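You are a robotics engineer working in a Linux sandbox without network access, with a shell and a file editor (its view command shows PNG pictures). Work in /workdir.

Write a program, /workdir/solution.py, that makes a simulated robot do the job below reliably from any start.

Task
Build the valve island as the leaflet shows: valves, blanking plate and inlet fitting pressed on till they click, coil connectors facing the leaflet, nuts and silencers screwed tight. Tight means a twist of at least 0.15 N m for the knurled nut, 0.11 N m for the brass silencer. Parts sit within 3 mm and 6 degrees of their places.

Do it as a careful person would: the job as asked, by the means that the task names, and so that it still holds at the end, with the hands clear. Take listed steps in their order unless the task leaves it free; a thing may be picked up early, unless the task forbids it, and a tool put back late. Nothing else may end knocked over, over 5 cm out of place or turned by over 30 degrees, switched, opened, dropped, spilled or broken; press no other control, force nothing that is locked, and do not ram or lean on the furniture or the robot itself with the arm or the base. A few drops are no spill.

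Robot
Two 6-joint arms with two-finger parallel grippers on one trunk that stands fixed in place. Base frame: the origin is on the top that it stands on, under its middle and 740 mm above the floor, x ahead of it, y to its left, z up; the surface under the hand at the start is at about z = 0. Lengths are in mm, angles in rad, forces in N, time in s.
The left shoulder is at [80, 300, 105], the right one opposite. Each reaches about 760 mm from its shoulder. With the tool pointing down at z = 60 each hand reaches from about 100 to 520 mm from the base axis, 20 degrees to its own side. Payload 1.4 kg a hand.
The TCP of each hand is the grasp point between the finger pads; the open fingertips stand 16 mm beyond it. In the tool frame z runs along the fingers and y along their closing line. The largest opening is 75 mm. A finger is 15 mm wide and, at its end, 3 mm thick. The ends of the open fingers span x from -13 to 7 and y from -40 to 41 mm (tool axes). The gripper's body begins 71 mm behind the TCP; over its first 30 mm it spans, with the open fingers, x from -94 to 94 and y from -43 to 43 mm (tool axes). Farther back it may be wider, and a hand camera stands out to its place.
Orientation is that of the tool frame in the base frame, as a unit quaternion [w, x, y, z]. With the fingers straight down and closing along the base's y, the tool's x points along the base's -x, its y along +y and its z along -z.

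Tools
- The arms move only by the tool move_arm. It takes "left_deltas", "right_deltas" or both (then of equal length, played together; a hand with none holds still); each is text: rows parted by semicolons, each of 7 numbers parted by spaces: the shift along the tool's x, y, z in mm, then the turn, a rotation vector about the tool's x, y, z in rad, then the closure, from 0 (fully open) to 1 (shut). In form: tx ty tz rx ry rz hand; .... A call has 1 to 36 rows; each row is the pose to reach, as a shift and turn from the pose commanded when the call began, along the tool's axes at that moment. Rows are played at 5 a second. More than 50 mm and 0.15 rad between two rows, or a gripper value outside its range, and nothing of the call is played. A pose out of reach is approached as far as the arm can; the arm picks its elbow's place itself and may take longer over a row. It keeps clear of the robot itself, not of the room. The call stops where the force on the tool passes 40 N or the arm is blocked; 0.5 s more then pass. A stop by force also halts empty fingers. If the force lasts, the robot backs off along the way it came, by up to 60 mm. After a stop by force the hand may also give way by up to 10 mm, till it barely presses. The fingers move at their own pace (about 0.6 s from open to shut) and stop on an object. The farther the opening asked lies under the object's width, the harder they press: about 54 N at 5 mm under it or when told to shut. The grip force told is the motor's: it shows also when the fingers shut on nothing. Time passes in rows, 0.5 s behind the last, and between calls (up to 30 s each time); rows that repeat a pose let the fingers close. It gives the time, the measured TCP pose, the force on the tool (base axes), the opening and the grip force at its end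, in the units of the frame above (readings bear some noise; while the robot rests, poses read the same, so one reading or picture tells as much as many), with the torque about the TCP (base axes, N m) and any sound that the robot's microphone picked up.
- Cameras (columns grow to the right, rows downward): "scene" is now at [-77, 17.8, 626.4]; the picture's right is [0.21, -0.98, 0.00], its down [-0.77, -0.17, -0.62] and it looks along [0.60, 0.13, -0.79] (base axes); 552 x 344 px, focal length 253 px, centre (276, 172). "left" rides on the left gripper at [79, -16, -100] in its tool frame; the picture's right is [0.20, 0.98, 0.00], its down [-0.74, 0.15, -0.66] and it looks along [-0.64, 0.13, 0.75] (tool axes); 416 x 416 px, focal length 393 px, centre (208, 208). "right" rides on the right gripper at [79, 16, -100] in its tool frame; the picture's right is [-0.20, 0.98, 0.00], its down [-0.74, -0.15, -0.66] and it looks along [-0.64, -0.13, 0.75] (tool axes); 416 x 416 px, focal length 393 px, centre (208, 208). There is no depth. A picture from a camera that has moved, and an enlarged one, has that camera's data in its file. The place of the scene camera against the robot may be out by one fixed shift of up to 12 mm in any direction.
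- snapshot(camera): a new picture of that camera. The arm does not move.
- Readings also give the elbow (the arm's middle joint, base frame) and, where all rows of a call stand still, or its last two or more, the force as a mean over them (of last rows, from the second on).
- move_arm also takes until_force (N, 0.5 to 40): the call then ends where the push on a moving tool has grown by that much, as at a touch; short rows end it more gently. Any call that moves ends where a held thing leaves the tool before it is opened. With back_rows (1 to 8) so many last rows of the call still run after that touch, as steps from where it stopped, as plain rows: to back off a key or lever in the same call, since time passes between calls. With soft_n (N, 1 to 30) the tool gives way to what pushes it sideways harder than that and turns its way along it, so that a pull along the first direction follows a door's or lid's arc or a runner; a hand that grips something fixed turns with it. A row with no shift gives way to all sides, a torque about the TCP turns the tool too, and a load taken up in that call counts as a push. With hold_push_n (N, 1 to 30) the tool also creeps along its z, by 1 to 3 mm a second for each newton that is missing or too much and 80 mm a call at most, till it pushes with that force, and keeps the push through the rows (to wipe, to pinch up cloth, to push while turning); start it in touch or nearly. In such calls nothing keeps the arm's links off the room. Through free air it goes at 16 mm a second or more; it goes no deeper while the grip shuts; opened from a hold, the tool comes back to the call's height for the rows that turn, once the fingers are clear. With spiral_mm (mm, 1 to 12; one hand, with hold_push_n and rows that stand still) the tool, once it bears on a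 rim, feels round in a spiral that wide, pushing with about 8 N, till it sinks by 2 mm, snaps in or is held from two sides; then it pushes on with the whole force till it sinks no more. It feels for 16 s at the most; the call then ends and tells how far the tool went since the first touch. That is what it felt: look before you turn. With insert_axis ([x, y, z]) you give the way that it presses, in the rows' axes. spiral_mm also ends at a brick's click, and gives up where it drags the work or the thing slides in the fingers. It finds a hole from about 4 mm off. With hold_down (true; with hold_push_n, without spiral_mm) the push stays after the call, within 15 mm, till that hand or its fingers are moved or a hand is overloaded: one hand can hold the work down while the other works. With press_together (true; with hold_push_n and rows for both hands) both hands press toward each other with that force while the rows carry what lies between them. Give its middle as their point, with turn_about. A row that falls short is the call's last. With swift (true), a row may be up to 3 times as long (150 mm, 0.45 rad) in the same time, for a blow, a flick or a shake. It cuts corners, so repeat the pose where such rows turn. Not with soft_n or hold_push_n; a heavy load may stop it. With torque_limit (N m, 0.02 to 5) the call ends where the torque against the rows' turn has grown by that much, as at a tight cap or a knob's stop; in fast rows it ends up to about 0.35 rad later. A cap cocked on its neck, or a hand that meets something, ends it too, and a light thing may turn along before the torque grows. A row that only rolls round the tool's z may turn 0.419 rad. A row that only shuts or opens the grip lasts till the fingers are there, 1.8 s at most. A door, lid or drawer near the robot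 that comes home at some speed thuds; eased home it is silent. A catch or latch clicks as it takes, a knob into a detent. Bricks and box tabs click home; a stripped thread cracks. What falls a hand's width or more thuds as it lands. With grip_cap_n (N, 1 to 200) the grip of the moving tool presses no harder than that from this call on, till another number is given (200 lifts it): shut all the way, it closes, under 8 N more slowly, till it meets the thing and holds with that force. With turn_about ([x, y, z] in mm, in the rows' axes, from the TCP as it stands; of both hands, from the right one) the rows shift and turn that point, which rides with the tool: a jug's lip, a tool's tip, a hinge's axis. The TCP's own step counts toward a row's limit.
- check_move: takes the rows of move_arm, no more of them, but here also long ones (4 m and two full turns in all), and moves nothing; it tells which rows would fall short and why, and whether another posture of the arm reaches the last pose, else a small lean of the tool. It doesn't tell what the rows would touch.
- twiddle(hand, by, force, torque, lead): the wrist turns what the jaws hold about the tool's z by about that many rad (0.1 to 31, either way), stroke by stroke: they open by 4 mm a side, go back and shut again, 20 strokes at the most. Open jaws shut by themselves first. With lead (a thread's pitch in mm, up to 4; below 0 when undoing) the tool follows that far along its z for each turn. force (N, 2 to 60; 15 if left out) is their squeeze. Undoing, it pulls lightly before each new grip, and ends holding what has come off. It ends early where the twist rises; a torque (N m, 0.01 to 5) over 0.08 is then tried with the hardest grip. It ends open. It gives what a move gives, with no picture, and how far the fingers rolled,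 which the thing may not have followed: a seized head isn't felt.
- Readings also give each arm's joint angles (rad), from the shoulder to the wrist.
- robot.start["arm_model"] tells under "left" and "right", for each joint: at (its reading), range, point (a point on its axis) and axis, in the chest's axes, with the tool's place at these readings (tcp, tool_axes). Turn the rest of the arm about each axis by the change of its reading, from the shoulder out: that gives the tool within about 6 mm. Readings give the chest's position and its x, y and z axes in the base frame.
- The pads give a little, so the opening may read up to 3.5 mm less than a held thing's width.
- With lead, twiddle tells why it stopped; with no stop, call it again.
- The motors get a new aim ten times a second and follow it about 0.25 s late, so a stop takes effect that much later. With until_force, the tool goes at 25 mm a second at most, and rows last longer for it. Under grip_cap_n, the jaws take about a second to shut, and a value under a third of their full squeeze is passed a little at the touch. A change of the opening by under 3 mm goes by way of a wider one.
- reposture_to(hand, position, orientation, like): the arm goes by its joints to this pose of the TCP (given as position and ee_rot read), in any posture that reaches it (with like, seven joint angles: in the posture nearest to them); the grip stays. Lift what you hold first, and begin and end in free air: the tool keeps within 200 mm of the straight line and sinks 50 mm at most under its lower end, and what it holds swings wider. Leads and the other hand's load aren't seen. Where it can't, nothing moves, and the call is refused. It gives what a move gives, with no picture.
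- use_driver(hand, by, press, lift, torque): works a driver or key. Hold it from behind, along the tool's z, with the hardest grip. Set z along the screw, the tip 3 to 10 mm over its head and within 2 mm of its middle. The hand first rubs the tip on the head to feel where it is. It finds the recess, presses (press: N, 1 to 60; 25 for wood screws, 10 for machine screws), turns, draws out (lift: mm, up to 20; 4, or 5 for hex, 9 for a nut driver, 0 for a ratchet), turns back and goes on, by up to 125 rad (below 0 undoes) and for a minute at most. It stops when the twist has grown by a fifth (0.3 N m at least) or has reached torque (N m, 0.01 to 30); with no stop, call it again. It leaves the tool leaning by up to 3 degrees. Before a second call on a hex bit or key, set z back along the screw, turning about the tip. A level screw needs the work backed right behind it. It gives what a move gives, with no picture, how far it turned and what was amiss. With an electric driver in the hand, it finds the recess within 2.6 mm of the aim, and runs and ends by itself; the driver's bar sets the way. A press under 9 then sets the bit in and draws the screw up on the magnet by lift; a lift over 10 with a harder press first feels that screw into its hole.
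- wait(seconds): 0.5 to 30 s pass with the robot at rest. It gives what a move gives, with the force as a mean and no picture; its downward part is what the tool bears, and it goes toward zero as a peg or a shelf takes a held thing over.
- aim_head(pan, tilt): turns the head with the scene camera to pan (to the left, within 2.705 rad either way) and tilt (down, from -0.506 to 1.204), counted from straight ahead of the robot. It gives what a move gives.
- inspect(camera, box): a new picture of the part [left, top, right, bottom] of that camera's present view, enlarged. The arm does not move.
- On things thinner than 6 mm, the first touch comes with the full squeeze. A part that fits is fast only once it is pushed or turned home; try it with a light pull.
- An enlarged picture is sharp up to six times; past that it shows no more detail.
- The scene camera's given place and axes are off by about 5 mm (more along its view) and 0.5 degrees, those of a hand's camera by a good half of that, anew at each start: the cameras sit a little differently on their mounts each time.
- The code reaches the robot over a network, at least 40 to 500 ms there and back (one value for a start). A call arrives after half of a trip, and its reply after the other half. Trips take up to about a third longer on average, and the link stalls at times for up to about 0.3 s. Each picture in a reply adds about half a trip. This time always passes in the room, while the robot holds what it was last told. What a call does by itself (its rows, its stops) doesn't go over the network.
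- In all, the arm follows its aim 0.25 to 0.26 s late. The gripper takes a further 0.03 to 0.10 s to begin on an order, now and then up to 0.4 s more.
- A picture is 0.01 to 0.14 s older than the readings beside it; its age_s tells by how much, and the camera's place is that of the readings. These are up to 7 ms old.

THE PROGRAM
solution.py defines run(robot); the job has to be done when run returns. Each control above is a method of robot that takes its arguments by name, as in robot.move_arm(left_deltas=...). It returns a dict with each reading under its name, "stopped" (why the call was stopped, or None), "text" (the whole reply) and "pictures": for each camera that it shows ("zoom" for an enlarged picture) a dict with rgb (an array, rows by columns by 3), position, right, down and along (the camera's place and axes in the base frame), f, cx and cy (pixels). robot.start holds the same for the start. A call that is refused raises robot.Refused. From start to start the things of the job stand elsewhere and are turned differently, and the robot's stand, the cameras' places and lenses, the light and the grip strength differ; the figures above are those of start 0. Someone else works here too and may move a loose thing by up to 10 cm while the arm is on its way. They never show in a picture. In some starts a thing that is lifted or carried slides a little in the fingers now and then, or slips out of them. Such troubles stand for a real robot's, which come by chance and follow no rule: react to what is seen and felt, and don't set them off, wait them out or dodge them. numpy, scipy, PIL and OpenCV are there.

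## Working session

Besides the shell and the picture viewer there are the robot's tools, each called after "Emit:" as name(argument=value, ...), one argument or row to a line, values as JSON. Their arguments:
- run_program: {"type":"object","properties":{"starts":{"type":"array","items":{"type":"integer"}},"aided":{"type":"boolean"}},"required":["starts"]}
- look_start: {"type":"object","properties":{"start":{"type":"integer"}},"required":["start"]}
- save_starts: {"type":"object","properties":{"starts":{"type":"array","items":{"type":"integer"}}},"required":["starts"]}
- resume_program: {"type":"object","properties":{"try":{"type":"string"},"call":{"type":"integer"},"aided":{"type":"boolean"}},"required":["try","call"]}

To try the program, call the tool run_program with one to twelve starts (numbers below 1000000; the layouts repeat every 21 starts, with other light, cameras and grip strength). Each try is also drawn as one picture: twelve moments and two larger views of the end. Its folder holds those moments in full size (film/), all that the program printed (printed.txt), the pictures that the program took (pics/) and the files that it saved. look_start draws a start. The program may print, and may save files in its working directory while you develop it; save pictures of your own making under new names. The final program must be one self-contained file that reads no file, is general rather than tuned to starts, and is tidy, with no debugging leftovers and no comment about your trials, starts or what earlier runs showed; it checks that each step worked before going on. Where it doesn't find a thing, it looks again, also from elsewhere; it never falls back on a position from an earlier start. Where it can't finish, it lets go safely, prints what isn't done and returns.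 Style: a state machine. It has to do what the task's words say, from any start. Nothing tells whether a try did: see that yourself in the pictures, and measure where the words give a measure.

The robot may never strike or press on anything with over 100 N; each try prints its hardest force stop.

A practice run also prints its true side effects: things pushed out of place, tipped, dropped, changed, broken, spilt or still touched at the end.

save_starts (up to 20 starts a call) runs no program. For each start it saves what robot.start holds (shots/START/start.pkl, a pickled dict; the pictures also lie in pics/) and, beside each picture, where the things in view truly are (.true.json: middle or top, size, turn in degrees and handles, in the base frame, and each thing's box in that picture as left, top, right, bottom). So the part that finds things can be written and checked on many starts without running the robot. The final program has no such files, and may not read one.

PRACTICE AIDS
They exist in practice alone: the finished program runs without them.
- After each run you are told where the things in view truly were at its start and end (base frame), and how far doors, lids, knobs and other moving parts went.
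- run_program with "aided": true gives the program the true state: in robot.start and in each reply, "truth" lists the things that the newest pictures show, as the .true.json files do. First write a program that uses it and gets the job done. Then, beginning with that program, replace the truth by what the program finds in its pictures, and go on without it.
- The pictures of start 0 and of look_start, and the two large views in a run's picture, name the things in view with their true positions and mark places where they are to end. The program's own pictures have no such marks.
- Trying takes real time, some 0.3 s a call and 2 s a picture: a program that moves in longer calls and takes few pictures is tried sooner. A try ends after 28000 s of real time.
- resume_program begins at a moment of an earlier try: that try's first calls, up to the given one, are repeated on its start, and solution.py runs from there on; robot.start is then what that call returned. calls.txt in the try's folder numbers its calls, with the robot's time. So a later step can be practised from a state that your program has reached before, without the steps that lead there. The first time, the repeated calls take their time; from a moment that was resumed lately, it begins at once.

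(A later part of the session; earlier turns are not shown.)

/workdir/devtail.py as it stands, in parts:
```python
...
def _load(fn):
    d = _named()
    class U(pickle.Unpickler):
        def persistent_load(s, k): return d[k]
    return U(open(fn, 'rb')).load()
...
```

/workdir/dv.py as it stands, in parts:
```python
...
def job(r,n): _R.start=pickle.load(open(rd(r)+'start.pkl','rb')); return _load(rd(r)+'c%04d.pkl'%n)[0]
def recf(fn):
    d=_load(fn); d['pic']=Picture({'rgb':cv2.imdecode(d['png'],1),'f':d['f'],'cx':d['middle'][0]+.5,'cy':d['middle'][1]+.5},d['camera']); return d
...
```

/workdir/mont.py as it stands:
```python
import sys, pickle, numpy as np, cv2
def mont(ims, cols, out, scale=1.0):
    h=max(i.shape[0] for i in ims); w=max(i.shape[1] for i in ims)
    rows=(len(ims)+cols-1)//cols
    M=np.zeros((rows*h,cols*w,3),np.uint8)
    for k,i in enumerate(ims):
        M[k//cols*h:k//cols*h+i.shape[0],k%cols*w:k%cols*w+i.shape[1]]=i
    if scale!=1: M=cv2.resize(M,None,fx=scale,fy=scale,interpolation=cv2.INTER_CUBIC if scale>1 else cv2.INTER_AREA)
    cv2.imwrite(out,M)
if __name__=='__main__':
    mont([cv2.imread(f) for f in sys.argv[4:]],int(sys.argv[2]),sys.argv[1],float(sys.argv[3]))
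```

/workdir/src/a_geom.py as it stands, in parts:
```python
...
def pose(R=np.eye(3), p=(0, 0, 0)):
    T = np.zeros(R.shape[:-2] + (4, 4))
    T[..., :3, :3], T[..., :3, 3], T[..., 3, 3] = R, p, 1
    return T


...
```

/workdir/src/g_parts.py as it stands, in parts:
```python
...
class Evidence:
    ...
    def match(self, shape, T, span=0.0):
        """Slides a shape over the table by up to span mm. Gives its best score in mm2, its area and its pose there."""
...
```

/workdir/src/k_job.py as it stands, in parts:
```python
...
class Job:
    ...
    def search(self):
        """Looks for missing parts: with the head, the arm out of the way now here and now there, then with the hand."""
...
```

Emit:
run_program(
  starts=[0,3,4,5,7,9,12,13],
  aided=true,
)

```text
start 0: the program ran to its end; ended at 1545 s after 1129 calls; force stops 0; side effects: vi valve2 is still touched; picture: runs/036_start0/film.png
truly, at the start (base frame, mm): solenoid coil middle [423.0, -174.0, 14.0], turned -135.0 degrees; solenoid coil middle [172.0, -4.0, 14.0], turned 114.0 degrees; solenoid coil middle [249.0, 15.0, 14.0], turned -122.0 degrees; solenoid coil middle [272.0, 268.0, 14.0], turned -67.0 degrees; blue valve middle [457.0, 496.0, 33.0], turned 158.0 degrees; knurled nut middle [232.0, 322.0, 8.0], turned 46.0 degrees; red valve middle [610.0, 320.0, 33.0], turned -50.0 degrees; knurled nut middle [309.0, 208.0, 8.0], turned 35.0 degrees; green valve middle [540.0, 251.0, 33.0], turned -62.0 degrees; knurled nut middle [515.0, 138.0, 8.0], turned -131.0 degrees; yellow valve middle [763.0, 345.0, 33.0], turned -39.0 degrees; knurled nut middle [474.0, -92.0, 8.0], turned 6.0 degrees; brass silencer middle [598.0, 156.0, 22.0], turned -117.0 degrees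; brass silencer middle [231.0, 128.0, 22.0], turned 132.0 degrees; blue inlet fitting middle [419.0, 104.0, 20.0], turned 62.0 degrees; blanking plate middle [710.0, 627.0, 8.0], turned -162.0 degrees
truly, at the end (base frame, mm): solenoid coil middle [423.0, -174.0, 14.0], turned -135.0 degrees; solenoid coil middle [272.0, 268.0, 14.0], turned -67.0 degrees; blue valve middle [499.0, 301.0, 73.0], turned -135.0 degrees; knurled nut middle [232.0, 322.0, 8.0], turned 46.0 degrees; red valve middle [610.0, 320.0, 33.0], turned -50.0 degrees; knurled nut middle [309.0, 208.0, 8.0], turned 35.0 degrees; green valve middle [400.0, 202.0, 86.0], turned -135.0 degrees; knurled nut middle [515.0, 138.0, 8.0], turned -131.0 degrees; knurled nut middle [474.0, -92.0, 8.0], turned 6.0 degrees; brass silencer middle [301.0, 103.0, 53.0], turned -65.0 degrees; blue inlet fitting middle [334.0, 136.0, 46.0], turned 104.0 degrees; blanking plate middle [433.0, 235.0, 48.0], turned -135.0 degrees; leaflet middle [713.0, 40.0, 133.0], turned -138.0 degrees

start 3: the program ran to its end; ended at 1247 s after 1035 calls; force stops 0; side effects: vi valve3 is still touched; picture: runs/036_start3/film.png
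truly, at the start (base frame, mm): solenoid coil middle [288.0, -203.0, 14.0], turned -138.0 degrees; solenoid coil middle [376.0, -417.0, 14.0], turned -169.0 degrees; solenoid coil middle [639.0, -331.0, 14.0], turned -78.0 degrees; blue valve middle [438.0, -123.0, 33.0], turned 55.0 degrees; red valve middle [305.0, 4.0, 33.0], turned 126.0 degrees; knurled nut middle [617.0, -195.0, 8.0], turned 168.0 degrees; green valve middle [256.0, 99.0, 33.0], turned 81.0 degrees; knurled nut middle [366.0, -306.0, 8.0], turned -54.0 degrees; yellow valve middle [263.0, -302.0, 33.0], turned 44.0 degrees; knurled nut middle [399.0, -346.0, 8.0], turned 133.0 degrees; brass silencer middle [619.0, -234.0, 22.0], turned -147.0 degrees; brass silencer middle [582.0, -278.0, 22.0], turned -29.0 degrees; blue inlet fitting middle [498.0, -161.0, 20.0], turned -157.0 degrees; blanking plate middle [153.0, -23.0, 8.0], turned 179.0 degrees; leaflet middle [666.0, 6.0, 133.0], turned -50.0 degrees
truly, at the end (base frame, mm): solenoid coil middle [288.0, -203.0, 14.0], turned -138.0 degrees; solenoid coil middle [376.0, -417.0, 14.0], turned -169.0 degrees; solenoid coil middle [639.0, -331.0, 14.0], turned -78.0 degrees; blue valve middle [336.0, -138.0, 73.0], turned -45.0 degrees; red valve middle [369.0, -171.0, 74.0], turned -45.0 degrees; knurled nut middle [617.0, -195.0, 8.0], turned 168.0 degrees; green valve middle [256.0, 99.0, 33.0], turned 81.0 degrees; knurled nut middle [366.0, -306.0, 8.0], turned -54.0 degrees; yellow valve middle [465.0, -268.0, 79.0], turned -45.0 degrees; knurled nut middle [399.0, -346.0, 8.0], turned 133.0 degrees; brass silencer middle [534.0, -336.0, 53.0], turned -91.0 degrees; brass silencer middle [301.0, -103.0, 53.0], turned 75.0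 degrees; blue inlet fitting middle [501.0, -303.0, 46.0], turned 22.0 degrees; blanking plate middle [401.0, -203.0, 48.0], turned -45.0 degrees; leaflet middle [666.0, 6.0, 133.0], turned -50.0 degrees

start 4: the program ran to its end; ended at 1721 s after 1213 calls; force stops 0; side effects: none; picture: runs/036_start4/film.png
truly, at the start (base frame, mm): solenoid coil middle [529.0, -198.0, 14.0], turned 4.0 degrees; solenoid coil middle [598.0, -396.0, 14.0], turned -82.0 degrees; solenoid coil middle [668.0, -344.0, 14.0], turned 86.0 degrees; solenoid coil middle [492.0, -386.0, 14.0], turned -127.0 degrees; blue valve middle [389.0, -86.0, 33.0], turned 30.0 degrees; knurled nut middle [592.0, -182.0, 8.0], turned -18.0 degrees; red valve middle [114.0, 66.0, 33.0], turned -110.0 degrees; knurled nut middle [675.0, -197.0, 8.0], turned 112.0 degrees; green valve middle [254.0, 38.0, 33.0], turned -88.0 degrees; yellow valve middle [185.0, -246.0, 33.0], turned 168.0 degrees; knurled nut middle [463.0, -156.0, 8.0], turned 38.0 degrees; brass silencer middle [501.0, -129.0, 22.0], turned 9.0 degrees; brass silencer middle [436.0, -322.0, 22.0], turned 83.0 degrees; blue inlet fitting middle [418.0, 40.0, 20.0], turned 163.0 degrees; blanking plate middle [168.0, -18.0, 8.0], turned 175.0 degrees; leaflet middle [581.0, 64.0, 133.0], turned -47.0 degrees
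truly, at the end (base frame, mm): solenoid coil middle [351.0, -118.0, 82.0], turned -44.0 degrees; solenoid coil middle [416.0, -183.0, 82.0], turned -43.0 degrees; solenoid coil middle [448.0, -215.0, 82.0], turned -44.0 degrees; solenoid coil middle [318.0, -86.0, 82.0], turned -45.0 degrees; blue valve middle [301.0, -103.0, 73.0], turned -46.0 degrees; knurled nut middle [314.0, -89.0, 110.0], turned 128.0 degrees; red valve middle [333.0, -135.0, 73.0], turned -45.0 degrees; green valve middle [398.0, -200.0, 73.0], turned -45.0 degrees; knurled nut middle [682.0, -487.0, 8.0], turned 105.0 degrees; yellow valve middle [431.0, -233.0, 73.0], turned -45.0 degrees; knurled nut middle [463.0, -156.0, 8.0], turned 38.0 degrees; brass silencer middle [499.0, -301.0, 53.0], turned 50.0 degrees; brass silencer middle [265.0, -67.0, 53.0], turned -47.0 degrees; blue inlet fitting middle [465.0, -267.0, 46.0], turned 127.0 degrees; blanking plate middle [366.0, -168.0, 48.0], turned -45.0 degrees; leaflet middle [581.0, 64.0, 133.0], turned -47.0 degrees

start 5: the program ran to its end; ended at 1137 s after 893 calls; force stops 0; side effects: vi valve3 is still touched; picture: runs/036_start5/film.png
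truly, at the start (base frame, mm): solenoid coil middle [726.0, -427.0, 14.0], turned 108.0 degrees; solenoid coil middle [784.0, -383.0, 14.0], turned 77.0 degrees; solenoid coil middle [416.0, -126.0, 14.0], turned 58.0 degrees; solenoid coil middle [549.0, -457.0, 14.0], turned 89.0 degrees; blue valve middle [333.0, 43.0, 33.0], turned 20.0 degrees; knurled nut middle [346.0, -46.0, 8.0], turned -172.0 degrees; red valve middle [314.0, -340.0, 33.0], turned 70.0 degrees; knurled nut middle [691.0, -339.0, 8.0], turned 100.0 degrees; green valve middle [394.0, 178.0, 33.0], turned -72.0 degrees; knurled nut middle [584.0, -120.0, 8.0], turned 24.0 degrees; yellow valve middle [226.0, -121.0, 33.0], turned -52.0 degrees; knurled nut middle [485.0, -196.0, 8.0], turned -99.0 degrees; brass silencer middle [258.0, -258.0, 22.0], turned -91.0 degrees; brass silencer middle [419.0, -390.0, 22.0], turned 53.0 degrees; blue inlet fitting middle [400.0, -313.0, 20.0], turned 174.0 degrees; blanking plate middle [132.0, 114.0, 8.0], turned -15.0 degrees
truly, at the end (base frame, mm): solenoid coil middle [594.0, -399.0, 14.0], turned 108.0 degrees; solenoid coil middle [416.0, -126.0, 14.0], turned 58.0 degrees; solenoid coil middle [549.0, -457.0, 14.0], turned 89.0 degrees; blue valve middle [333.0, 43.0, 33.0], turned 20.0 degrees; knurled nut middle [346.0, -46.0, 8.0], turned -172.0 degrees; red valve middle [314.0, -340.0, 33.0], turned 70.0 degrees; green valve middle [394.0, 178.0, 33.0], turned -72.0 degrees; knurled nut middle [584.0, -120.0, 8.0], turned 24.0 degrees; yellow valve middle [467.0, -269.0, 79.0], turned -45.0 degrees; knurled nut middle [485.0, -196.0, 8.0], turned -99.0 degrees; brass silencer middle [301.0, -103.0, 53.0], turned 30.0 degrees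; blue inlet fitting middle [501.0, -303.0, 46.0], turned 100.0 degrees; blanking plate middle [401.0, -203.0, 48.0], turned -45.0 degrees; leaflet middle [683.0, -17.0, 133.0], turned -46.0 degrees

start 7: the program ran to its end; ended at 1386 s after 1022 calls; force stops 0; side effects: vi valve3 is still touched; picture: runs/036_start7/film.png
truly, at the start (base frame, mm): solenoid coil middle [318.0, -108.0, 14.0], turned 29.0 degrees; solenoid coil middle [152.0, -40.0, 14.0], turned -36.0 degrees; solenoid coil middle [238.0, 131.0, 14.0], turned -19.0 degrees; solenoid coil middle [403.0, 42.0, 14.0], turned 168.0 degrees; blue valve middle [496.0, 367.0, 33.0], turned 50.0 degrees; knurled nut middle [246.0, 225.0, 8.0], turned 4.0 degrees; red valve middle [362.0, 277.0, 33.0], turned 86.0 degrees; knurled nut middle [205.0, -163.0, 8.0], turned -70.0 degrees; green valve middle [695.0, 479.0, 33.0], turned -116.0 degrees; knurled nut middle [391.0, -39.0, 8.0], turned -70.0 degrees; yellow valve middle [651.0, 408.0, 33.0], turned 141.0 degrees; knurled nut middle [50.0, 79.0, 8.0], turned -4.0 degrees; brass silencer middle [630.0, 194.0, 22.0], turned 122.0 degrees; brass silencer middle [443.0, 148.0, 22.0], turned 47.0 degrees; blue inlet fitting middle [288.0, 354.0, 20.0], turned 30.0 degrees; blanking plate middle [500.0, 187.0, 8.0], turned -52.0 degrees
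truly, at the end (base frame, mm): solenoid coil middle [318.0, -108.0, 14.0], turned 29.0 degrees; solenoid coil middle [238.0, 131.0, 14.0], turned -19.0 degrees; solenoid coil middle [403.0, 42.0, 14.0], turned 168.0 degrees; blue valve middle [428.0, 230.0, 73.0], turned -135.0 degrees; knurled nut middle [246.0, 225.0, 8.0], turned 4.0 degrees; red valve middle [395.0, 197.0, 73.0], turned -135.0 degrees; knurled nut middle [205.0, -163.0, 8.0], turned -70.0 degrees; green valve middle [695.0, 479.0, 33.0], turned -116.0 degrees; knurled nut middle [391.0, -39.0, 8.0], turned -70.0 degrees; yellow valve middle [298.0, 99.0, 84.0], turned -135.0 degrees; brass silencer middle [230.0, 32.0, 53.0], turned -173.0 degrees; blue inlet fitting middle [263.0, 65.0, 46.0], turned 16.0 degrees; blanking plate middle [363.0, 165.0, 48.0], turned -135.0 degrees; leaflet middle [591.0, -106.0, 133.0], turned -141.0 degrees

start 9: the program ran to its end; ended at 376 s after 190 calls; force stops 0; side effects: none; picture: runs/036_start9/film.png
truly, at the start (base frame, mm): solenoid coil middle [507.0, -288.0, 14.0], turned 174.0 degrees; solenoid coil middle [291.0, -321.0, 14.0], turned 86.0 degrees; solenoid coil middle [393.0, -375.0, 14.0], turned -85.0 degrees; blue valve middle [45.0, -81.0, 33.0], turned -39.0 degrees; red valve middle [320.0, -119.0, 33.0], turned -136.0 degrees; knurled nut middle [674.0, -212.0, 8.0], turned 144.0 degrees; green valve middle [211.0, -291.0, 33.0], turned -153.0 degrees; knurled nut middle [410.0, -170.0, 8.0], turned 129.0 degrees; yellow valve middle [-46.0, 107.0, 33.0], turned 176.0 degrees; knurled nut middle [567.0, -470.0, 8.0], turned -68.0 degrees; brass silencer middle [386.0, -17.0, 22.0], turned -32.0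 degrees; brass silencer middle [149.0, -94.0, 22.0], turned -2.0 degrees; blue inlet fitting middle [272.0, 30.0, 20.0], turned -138.0 degrees; blanking plate middle [290.0, 183.0, 8.0], turned 138.0 degrees; leaflet middle [563.0, 23.0, 133.0], turned -48.0 degrees
truly, at the end (base frame, mm): solenoid coil middle [465.0, -566.0, 14.0], turned -102.0 degrees; red valve middle [320.0, -119.0, 33.0], turned -136.0 degrees; green valve middle [211.0, -291.0, 33.0], turned -153.0 degrees; knurled nut middle [410.0, -170.0, 8.0], turned 129.0 degrees; brass silencer middle [452.0, -16.0, 9.0], turned -144.0 degrees; brass silencer middle [230.0, -103.0, 53.0], turned 75.0 degrees; blanking plate middle [290.0, 183.0, 8.0], turned 138.0 degrees; leaflet middle [563.0, 23.0, 133.0], turned -48.0 degrees

start 12: the program ran to its end; ended at 410 s after 278 calls; force stops 0; side effects: none; picture: runs/036_start12/film.png
truly, at the start (base frame, mm): solenoid coil middle [189.0, 86.0, 14.0], turned -86.0 degrees; solenoid coil middle [243.0, 239.0, 14.0], turned 96.0 degrees; solenoid coil middle [351.0, 70.0, 14.0], turned -71.0 degrees; solenoid coil middle [365.0, -156.0, 14.0], turned 155.0 degrees; blue valve middle [379.0, 493.0, 33.0], turned 15.0 degrees; knurled nut middle [120.0, -30.0, 8.0], turned -1.0 degrees; red valve middle [332.0, 321.0, 33.0], turned -131.0 degrees; knurled nut middle [479.0, 166.0, 8.0], turned -68.0 degrees; green valve middle [651.0, 332.0, 33.0], turned -19.0 degrees; knurled nut middle [155.0, -70.0, 8.0], turned 25.0 degrees; yellow valve middle [780.0, 536.0, 33.0], turned 60.0 degrees; knurled nut middle [252.0, 28.0, 8.0], turned -178.0 degrees; brass silencer middle [699.0, 397.0, 22.0], turned -70.0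 degrees; brass silencer middle [303.0, -30.0, 22.0], turned -172.0 degrees; blue inlet fitting middle [472.0, 387.0, 20.0], turned 91.0 degrees; blanking plate middle [538.0, 460.0, 8.0], turned 92.0 degrees
truly, at the end (base frame, mm): solenoid coil middle [243.0, 239.0, 14.0], turned 96.0 degrees; solenoid coil middle [351.0, 70.0, 14.0], turned -71.0 degrees; solenoid coil middle [365.0, -156.0, 14.0], turned 155.0 degrees; red valve middle [332.0, 321.0, 33.0], turned -131.0 degrees; knurled nut middle [479.0, 166.0, 8.0], turned -68.0 degrees; green valve middle [651.0, 330.0, 33.0], turned -19.0 degrees; brass silencer middle [699.0, 397.0, 22.0], turned -70.0 degrees; brass silencer middle [534.0, 336.0, 53.0], turned -141.0 degrees; blue inlet fitting middle [472.0, 387.0, 20.0], turned 91.0 degrees; blanking plate middle [538.0, 460.0, 8.0], turned 92.0 degrees; leaflet middle [703.0, 36.0, 133.0], turned -131.0 degrees

start 13: the program ran to its end; ended at 869 s after 360 calls; force stops 0; side effects: none; picture: runs/036_start13/film.png
truly, at the start (base frame, mm): solenoid coil middle [498.0, -264.0, 14.0], turned -61.0 degrees; solenoid coil middle [397.0, -351.0, 14.0], turned -119.0 degrees; solenoid coil middle [597.0, -327.0, 14.0], turned -74.0 degrees; solenoid coil middle [689.0, -364.0, 14.0], turned 125.0 degrees; blue valve middle [23.0, 116.0, 33.0], turned 179.0 degrees; knurled nut middle [261.0, 59.0, 8.0], turned -132.0 degrees; red valve middle [237.0, -343.0, 33.0], turned 112.0 degrees; green valve middle [333.0, -115.0, 33.0], turned -124.0 degrees; yellow valve middle [229.0, 135.0, 33.0], turned -105.0 degrees; knurled nut middle [222.0, -252.0, 8.0], turned 104.0 degrees; brass silencer middle [310.0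, 98.0, 22.0], turned 18.0 degrees; brass silencer middle [425.0, -66.0, 22.0], turned -41.0 degrees; blue inlet fitting middle [278.0, -226.0, 20.0], turned -179.0 degrees; blanking plate middle [105.0, -13.0, 8.0], turned 116.0 degrees; leaflet middle [562.0, 44.0, 133.0], turned -42.0 degrees
truly, at the end (base frame, mm): solenoid coil middle [498.0, -264.0, 14.0], turned -61.0 degrees; solenoid coil middle [397.0, -351.0, 14.0], turned -119.0 degrees; solenoid coil middle [597.0, -327.0, 14.0], turned -74.0 degrees; blue valve middle [23.0, 116.0, 33.0], turned 179.0 degrees; knurled nut middle [261.0, 59.0, 8.0], turned -132.0 degrees; red valve middle [237.0, -343.0, 33.0], turned 112.0 degrees; green valve middle [452.0, -482.0, 33.0], turned 151.0 degrees; knurled nut middle [344.0, -424.0, 8.0], turned -85.0 degrees; yellow valve middle [229.0, 135.0, 33.0], turned -105.0 degrees; knurled nut middle [175.0, -9.0, 8.0], turned -30.0 degrees; brass silencer middle [463.0, -336.0, 53.0], turned 87.0 degrees; brass silencer middle [230.0, -103.0, 53.0], turned -14.0 degrees; blue inlet fitting middle [278.0, -226.0, 20.0], turned -179.0 degrees; blanking plate middle [330.0, -203.0, 48.0], turned -45.0 degrees; leaflet middle [562.0, 44.0, 133.0], turned -42.0 degrees
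```

```bash
cd /workdir; cat > tr <<'E'
#!/bin/bash
# tr RUN : troubles with the state they came in
for d in /workdir/runs/$1*; do echo "--- $(basename $d) $(grep '^==' $d/log.txt | tail -n1)"; awk '/^== /{s=$2" "$4} /^TROUBLE|Error/{sub("TROUBLE ",""); sub("the commanded pose.*",""); if($0==l){printf " +%s", s} else {printf "%s  %s: %s", (l?"\n":""), s, substr($0,1,130)}; l=$0} END{if(l)print ""}' $d/log.txt; done
E
bash tr 036
```

```text
--- 036_start0 == 1129 t1545 RECOVER green valve
  127 SET_DOWN: the left arm was stopped: stopped in row 1 (left hand): the held thing left the tool; 
  532 INSERT: the green valve does not go in +624 INSERT +760 INSERT +829 INSERT +919 INSERT +1012 INSERT
--- 036_start12 == 278 t409 RECOVER silencer
  75 PUSH: the left arm was stopped: stopped in row 6 (left hand): the arm was blocked; 
  80 SET_DOWN: the blue is not held as it should be +86 SET_DOWN +92 SET_DOWN
  98 SET_DOWN: the left arm was stopped: stopped in row 2 (left hand): the held thing left the tool; 
  221 FETCH: a pose is out of reach
  258 FETCH: the silencer is not where it was
--- 036_start13 == 360 t869 RECOVER fitting
  324 CHOOSE: the fitting can't be got at +329 CHOOSE +334 CHOOSE +345 CHOOSE +350 CHOOSE +355 CHOOSE +360 CHOOSE
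--- 036_start3 == 1035 t1247 RECOVER yellow valve
  442 FETCH: the yellow is not held as it should be +461 SET_DOWN +467 SET_DOWN +473 SET_DOWN
  608 INSERT: the yellow valve does not go in +735 INSERT +897 INSERT
--- 036_start4 == 1213 t1719 RECOVER blue valve
  157 FETCH: the silencer is not where it was
  364 INSERT: the yellow valve does not go in
  1019 FETCH: the fingers did not close on the nut
  1086 CHOOSE: the coil can't be got at
  1207 PRESS: no room to press +1210 PRESS +1213 PRESS
--- 036_start5 == 893 t1137 RECOVER yellow valve
  344 INSERT: the yellow valve does not go in +413 INSERT +485 INSERT +555 INSERT +649 INSERT +703 INSERT +791 INSERT
--- 036_start7 == 1022 t1386 RECOVER yellow valve
  471 INSERT: the yellow valve does not go in +557 INSERT +631 INSERT +703 INSERT +818 INSERT +867 INSERT +957 INSERT
--- 036_start9 == 190 t375 RECOVER silencer
  133 FETCH: the silencer is not held as it should be
  164 SET_DOWN: the right arm was stopped: stopped in row 8 (right hand): the held thing left the tool; 
  174 CHOOSE: the silencer can't be got at +178 CHOOSE +182 CHOOSE +186 CHOOSE +190 CHOOSE
```

```bash
cd /workdir && bash lg 036_start5 320 60 | grep -v "in reach"; echo; bash lg 036_start4 364 400 | grep "dipped\|^==\|down\|pushed\|seated" | head -50
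```

```text
== 326 t517 VERIFY plate
island 0.95 474 [0.1 0.9 0.2 0.1 -0.1 -0.0]
seated 0.88 [-0.1 -0.0 0.3 -0.2 0.4 0.1]
== 328 t517 CHOOSE plate
== 328 t517 EXAMINE blue valve
examine yellow ((0.56 [2.1 2.8 0.2 0.0 0.1 0.3]))
== 331 t521 CHOOSE blue valve
== 331 t521 FETCH yellow valve
fetch right yellow tilt -9.99 width 26.00 44.00 5.79 True
locate 0.83 [0.6 0.5 0.2 0.1 -0.1 -0.2]
locate 0.79 [0.5 1.3 -0.6 0.0 0.1 0.1]
at grip [0.7 0.5 1.1 0.0 -0.3 0.2]
load 0.74 [0.3 1.4 -0.4 0.0 0.2 0.2] 25.50
== 344 t537 INSERT yellow valve
sight 0.89 329 [0.4 -2.3 0.4 -0.3 0.5 0.1]
load 0.75 [0.3 0.3 -0.1 -0.5 0.2 0.0] 25.50
island 0.95 346 [0.1 2.1 -0.3 0.2 -0.3 0.0]
settled True [-0.1 -0.1 -0.2 -0.1 0.2 0.0]
load 0.72 [0.0 -0.1 -0.0 0.2 -0.0 -0.0] 25.50
island 0.96 337 [-0.0 2.1 -0.3 0.1 -0.2 0.1]
settled True [-0.0 0.2 0.7 -0.0 -0.1 -0.1]
dipped 0.97 [-1.1 -0.5 6.2 -0.2 -0.1 -0.2]
dipped 0.97
load 0.72 [0.0 -0.2 0.0 0.2 0.0 0.0] 25.50
island 0.91 332 [0.4 2.2 0.0 0.2 -0.5 -0.0]
settled True [-0.3 -0.1 -0.2 -0.1 -0.3 -0.1]
load 0.78 [0.1 0.5 -0.1 -0.8 0.0 0.2] 25.50
island 0.96 329 [-0.2 1.8 -0.1 0.1 -0.2 0.1]
settled True [0.0 0.4 1.7 0.6 -0.1 -0.1]
dipped 1.15 [-1.2 -0.5 6.0 0.4 0.2 -0.4]
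dipped 1.07
load 0.71 [-0.1 -0.4 0.1 0.6 -0.0 -0.2] 25.50
island 0.96 342 [0.1 1.7 0.2 0.2 -0.3 0.1]
settled True [-0.5 0.1 -1.8 -0.2 0.3 -0.1]
dipped 1.53 [-1.2 -0.6 5.7 -0.3 -0.1 -0.2]
dipped 1.53
load 0.71 [0.0 -0.1 -0.0 0.1 0.0 -0.0] 25.50
island 0.94 340 [0.4 1.7 0.1 0.2 -0.4 -0.0]
settled True [0.3 0.2 0.3 -0.0 -0.2 -0.1]
load 0.71 [0.0 -0.0 -0.0 0.1 -0.0 0.0] 25.50
island 0.96 331 [-0.2 1.7 0.0 0.1 -0.1 0.2]
settled True [0.1 -0.2 0.1 0.1 -0.3 -0.1]
dipped 1.46 [-1.5 0.3 5.7 -0.2 -0.4 -0.1]
dipped 1.46
load 0.71 [-0.0 -0.0 0.0 0.1 0.0 -0.0] 25.50
island 0.92 337 [0.5 2.0 0.0 0.2 -0.4 0.0]
settled True [0.2 -0.0 -0.0 -0.3 -0.7 0.1]
load 0.76 [-0.0 0.3 -0.0 -0.4 -0.0 0.1] 25.50
island 0.96 339 [-0.3 1.6 -0.1 0.1 -0.1 0.1]
settled True [0.2 0.1 -1.0 -0.1 -0.4 -0.0]
dipped 1.21 [-0.2 -0.9 6.0 -0.2 -0.6 -0.0]
dipped 1.12
TROUBLE the yellow valve does not go in
== 411 t609 RECOVER yellow valve
== 413 t612 INSERT yellow valve
sight 0.96 337 [0.2 -0.2 -0.0 -0.2 0.1 -0.0]

== 364 t582 INSERT yellow valve
dipped 3.14 [-2.0 1.2 4.3 0.2 -0.9 0.5]
dipped 3.21
dipped 1.27 [-0.2 1.9 6.0 -0.1 -0.7 -0.1]
dipped 1.06
dipped 3.27 [-1.2 0.4 4.2 0.3 -1.2 0.3]
dipped 3.27
dipped 2.30 [-2.5 1.8 5.2 0.2 -1.3 0.3]
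dipped 2.22
dipped 2.73 [-0.2 1.1 4.6 -0.1 -0.6 -0.0]
dipped 2.83
== 537 t778 RECOVER yellow valve
== 539 t781 INSERT yellow valve
dipped 3.34 [-0.5 -0.0 3.9 0.1 0.0 -0.1]
dipped 3.34
dipped 2.15 [-0.2 1.1 5.4 0.8 -0.6 -0.1]
dipped 2.15
dipped 4.00 [-0.8 -0.8 3.5 0.6 -0.7 0.2]
== 606 t855 SEAT yellow valve
down [0.0 0.2 3.6 0.4 -0.4 0.3] ()
pushed [0.2 0.2 3.7 0.4 -0.4 0.2] ()
== 614 t868 VERIFY yellow valve
seated 0.77 [0.1 -0.1 5.2 2.3 0.8 -0.1]
== 616 t868 PRESS yellow valve
== 630 t889 VERIFY yellow valve
seated 0.76 [0.1 0.2 -0.8 0.3 0.1 0.1]
== 632 t889 CHOOSE yellow valve
== 632 t889 EXAMINE blue valve
== 635 t895 CHOOSE blue valve
== 635 t895 FETCH red valve
== 636 t895 CHOOSE red valve
== 636 t895 FETCH red valve
== 651 t918 INSERT red valve
dipped 7.61 [-0.0 -0.0 -0.4 0.4 0.3 -0.0]
== 684 t956 SEAT red valve
down [-0.1 1.2 0.5 0.3 0.3 0.2] ()
pushed [-0.2 0.9 -0.5 0.2 0.4 -0.0] ()
== 691 t968 VERIFY red valve
seated 0.80 [0.0 0.2 0.1 0.3 -0.4 -0.4]
== 693 t968 CHOOSE red valve
== 693 t968 EXAMINE blue valve
== 696 t970 CHOOSE blue valve
== 696 t970 EXAMINE blue valve
== 699 t975 CHOOSE blue valve
== 699 t975 FETCH green valve
== 712 t993 INSERT green valve
dipped 2.70 [-0.2 0.3 4.5 0.0 0.4 0.2]
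dipped 2.60
dipped 3.66 [-0.5 0.6 3.6 -0.2 0.0 0.2]
== 753 t1040 SEAT green valve
```

```bash
cd /workdir && cat dv.py; cat > tmp/r.py <<'E'
exec(open('dv.py').read())
f=sorted(glob.glob('runs/036_start5/r035*_load.pkl'))[0]
r=recf(f); print([t for t in r['truth'] if 'yellow' in t['name'] or 'plate' in t['name']])
E
./py tmp/r.py; ls runs/036_start5/o03[45]* | tr '\n' ' '; python3 mont.py tmp/m.png 3 1.2 $(ls runs/036_start5/o035*_load.jpg | head -1) $(ls runs/036_start5/o035*_island.jpg | head -1) $(ls runs/036_start7/o048*_load.jpg | head -1) $(ls runs/036_start7/o048*_island.jpg | head -1) $(ls runs/036_start0/o054*_load.jpg | head -1) $(ls runs/036_start0/o054*_island.jpg | head -1)
```

```text
"""offline access to the records of dev runs"""
import os; os.environ['OPENBLAS_NUM_THREADS']='1'
import glob
for _f in sorted(glob.glob('/workdir/src/*.py'))+['/workdir/devtail.py']: exec(compile(open(_f).read(),_f,'exec'))
np.set_printoptions(precision=2,suppress=True,linewidth=200)
from mont import mont
def trace(*a): print(*map(_fmt,a))
def show(*a): pass
class _R: Refused=KeyError
_S['robot']=_R
def rd(r): return sorted(glob.glob('/workdir/runs/*'+r))[-1]+'/'
def job(r,n): _R.start=pickle.load(open(rd(r)+'start.pkl','rb')); return _load(rd(r)+'c%04d.pkl'%n)[0]
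def recf(fn):
    d=_load(fn); d['pic']=Picture({'rgb':cv2.imdecode(d['png'],1),'f':d['f'],'cx':d['middle'][0]+.5,'cy':d['middle'][1]+.5},d['camera']); return d
def rec(r,n): return recf(glob.glob(rd(r)+'r%04d_*'%n)[0])
def overlay(pic,items,covers=(),k=1,gain=1.2):
    im=cv2.resize((pic.rgb[...,::-1]*gain).clip(0,255).astype('u1'),None,fx=k,fy=k,interpolation=cv2.INTER_CUBIC)
    for it in items:
        pts,_=edge_points(it[0],it[1],pic,covers)
        for u in pic.project(apply(it[1],pts)):
            u=(u+.5)*k-.5
            cv2.circle(im,(int(u[0]*16),int(u[1]*16)),10,it[2] if len(it)>2 else (0,255,0),-1,cv2.LINE_AA,4)
    return im
def label(im,t):
    cv2.putText(im,str(t),(3,14),0,.45,(0,0,0),3); cv2.putText(im,str(t),(3,14),0,.45,(0,255,255),1); return im
[{'name': 'yellow valve', 'centre': [466.0, -268.0, 83.0], 'size': [26.0, 70.0, 66.0], 'yaw': -45.0, 'tilt': 2, 'foot_top_z': [49.0, 117.0]}, {'name': 'blanking plate', 'centre': [401.0, -203.0, 48.0], 'size': [26.0, 70.0, 16.0], 'yaw': -45.0, 'tilt': 0, 'foot_top_z': [40.0, 56.0]}]
runs/036_start5/o0340_locate.jpg runs/036_start5/o0344_load.jpg runs/036_start5/o0348_sight.jpg runs/036_start5/o0349_load.jpg runs/036_start5/o0350_island.jpg runs/036_start5/o0354_load.jpg runs/036_start5/o0355_island.jpg ls: cannot access 'runs/036_start7/o048*_load.jpg': No such file or directory
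ls: cannot access 'runs/036_start7/o048*_island.jpg': No such file or directory
```

View /workdir/tmp/m.png

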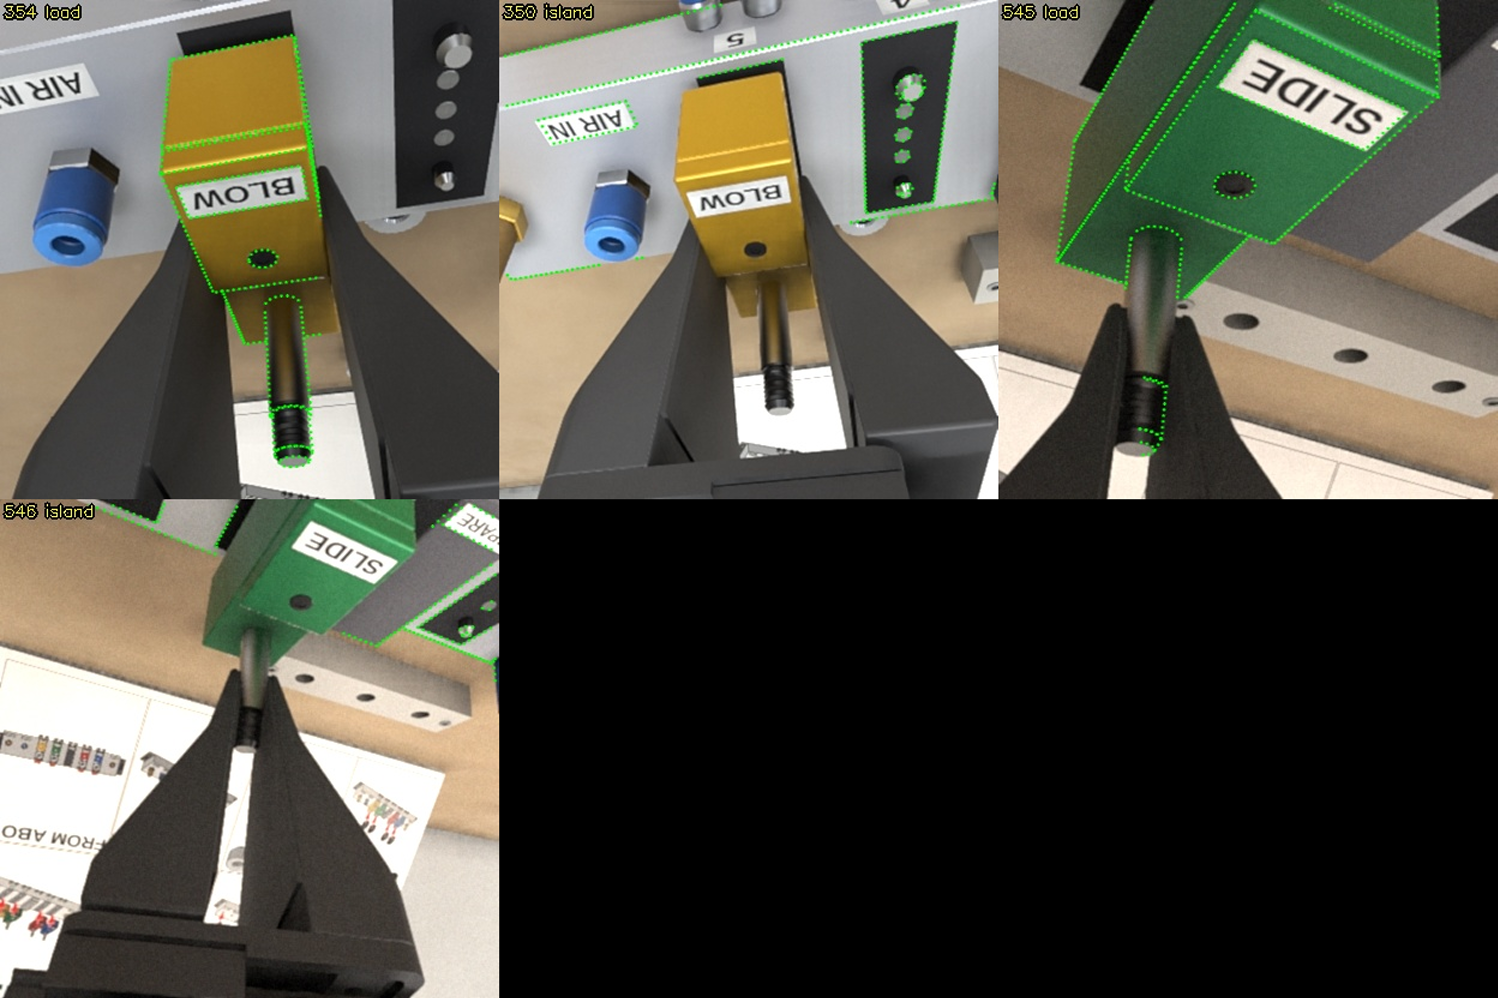

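```bash
cd /workdir && cat > dips.py <<'E'
exec(open('dv.py').read())
for d in sorted(glob.glob('runs/%s*'%sys.argv[1])):
    cs=sorted(glob.glob(d+'/c*.pkl')); J=job(d.split('/')[1],int(cs[-1][-8:-4])); R=J.world.M[:3,:3]; out=[]; cur=None
    L=open(d+'/log.txt').read().split('\n')
    for l in L:
        if l.startswith('fetch'): w=l.split(); how='t%d w%d'%(float(w[4]),float(w[6]))
        if l.startswith('==') and ' INSERT' in l:
            name=l.split()[4][:4]
            if not out or cur!=name+how: out.append('%s %s %s:'%(l.split()[1],name,how))
            cur=name+how
        if l.startswith('==') and ' SEAT' in l: cur=None
        m=re.match(r'dipped (\S+) \[(.*)\]',l)
        if m:
            v=np.array(m[2].split(),float); e=v[:3]@R
            if len(out[-1])<150: out[-1]+=' %.0f(%.1f,%.1f)'%(float(m[1]),e[0],e[1])
    print(d); print('\n'.join('   '+o for o in out if len(sys.argv)<3 or re.search(sys.argv[2],o)))
E
./py dips.py 036 'plat|yell|gree|blue|red|coil|nut'
```

```text
runs/036_start0
   415 plat t0 w26: 6(0.1,-0.5)
   487 blue t-9 w26: 6(-0.4,-1.6)
   532 gree t-30 w8: 2(-0.6,-0.8) 2(-1.6,-0.4) 2(1.0,-1.1) 2(-1.7,-1.6) 2(2.1,-1.2) 1(1.2,-2.2) -0(0.1,1.1) 1(0.7,-1.6) 2(-0.6,-1.2) 0(1.1,-0.1)
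   760 gree t-14 w8: 1(-0.4,-1.0) -0(0.1,1.2) 1(0.1,-2.3) 2(-0.3,-0.1) 1(0.9,-1.5) -1(0.2,0.6) -1(0.8,1.0) 1(0.1,-1.6) -0(-1.1,1.3) -1(1.3,-0.4)
   919 gree t-40 w8: 2(1.4,-0.6) 2(0.9,-0.8) 3(1.1,-0.9) 2(-0.4,-1.5) 2(2.0,-1.0) 2(1.0,-0.8) 2(-0.1,-1.1) 2(0.6,-1.3) 2(1.3,-0.7) 2(1.4,-1.7)
runs/036_start12

runs/036_start13
   239 plat t0 w26: 6(-1.0,-0.6)
runs/036_start3
   326 plat t0 w26: 6(0.8,-0.7)
   532 red t0 w26: 7(-0.8,-0.1)
   575 blue t0 w26: 7(-0.1,0.1)
   608 yell t30 w26: 0(-0.7,0.7) 2(0.2,2.3) 0(0.1,-0.2) 2(-0.1,0.8) 1(0.7,1.0) 1(-0.2,2.1) 1(-0.8,2.0) -0(-0.5,-1.8) 1(-2.0,-0.4) -0(1.6,-1.5) 1(-0.3,1.6)
runs/036_start4
   272 plat t0 w26: 6(0.1,0.1)
   364 yell t19 w8: 3(-2.3,-0.6) 1(-1.5,1.2) 3(-1.1,-0.6) 2(-3.0,-0.5) 3(-0.9,0.6) 3(-0.4,-0.4) 2(-0.9,0.6) 4(0.0,-1.1)
   651 red t0 w26: 8(0.0,0.0)
   712 gree t-9 w26: 3(-0.4,0.1) 4(-0.8,0.1)
   802 blue t0 w26: 6(-0.8,-0.4)
   848 coil t-10 w24: 8(-0.1,0.8)
   887 coil t-10 w24: 3(0.7,-0.1)
   921 coil t-30 w24: 11(0.5,0.5)
   1137 coil t-9 w24: 6(0.1,0.5)
   1171 nut t-9 w22: 3(-0.1,-0.1)
runs/036_start5
   305 plat t-10 w26: 5(-0.1,-0.9)
   344 yell t-9 w26: 1(-0.4,-1.1) 1(-0.5,-1.2) 2(-0.4,-1.3) 1(-1.3,-0.8) 1(0.5,-0.8) 1(0.3,-0.7) 1(-0.4,-1.1) 1(-0.4,-1.1) 2(-1.5,-0.6) 1(0.2,-1.5)
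   485 yell t0 w26: 1(-0.2,-0.8) 1(-0.8,-0.1) 1(-0.3,-1.3) 1(-1.4,-0.8) 2(0.3,-1.3) 1(-0.2,-0.8) -1(0.2,1.6) 1(-0.6,-1.1) 1(-1.5,-0.6) 1(0.4,-1.0)
   649 yell t-9 w26: 0(-0.1,-1.1) -1(0.4,0.9) 1(0.6,-1.3) 1(-1.1,-0.4) 1(0.8,-1.3) 1(-0.4,-1.8) -0(0.5,1.3) 1(-0.4,-0.8) 1(-1.1,-0.4) 1(0.6,-0.9)
   791 yell t-29 w26: 1(-0.7,-0.3) 1(0.2,-0.2) 1(-0.7,-0.8) 2(-1.3,-0.5) 1(0.9,-0.5)
runs/036_start7
   274 plat t-10 w26: 6(0.4,-1.1)
   341 red t0 w26: 7(-0.2,-1.1)
   400 blue t-10 w26: 6(0.4,-0.9)
   471 yell t0 w26: 2(0.5,-0.5) 1(0.1,1.5) 3(0.2,-1.2) 0(-1.3,0.1) 2(1.4,-0.8) 2(-0.2,-0.8) 2(0.4,-0.9) 2(0.0,-1.4) 2(-0.8,-0.9) 2(1.3,-0.8)
   631 yell t-20 w26: 2(0.3,-0.3) 3(0.1,-0.4) 3(-0.4,-0.5) 2(-1.3,-0.7) 3(1.3,-0.6) 2(0.4,-0.6) 3(0.4,-0.7) 3(0.1,-0.7) 3(-0.9,-1.1) 2(1.5,-0.6)
   818 yell t0 w26: 1(0.2,-0.8) 0(0.1,1.1) 2(-0.4,-1.3) 2(-0.3,-1.1) 2(0.8,-0.8) 2(0.4,-0.6) 0(0.1,1.6) 3(0.4,-1.1) 2(-1.0,-1.1) 3(1.5,-1.3) 3(-0.8,-0.5)
runs/036_start9
```

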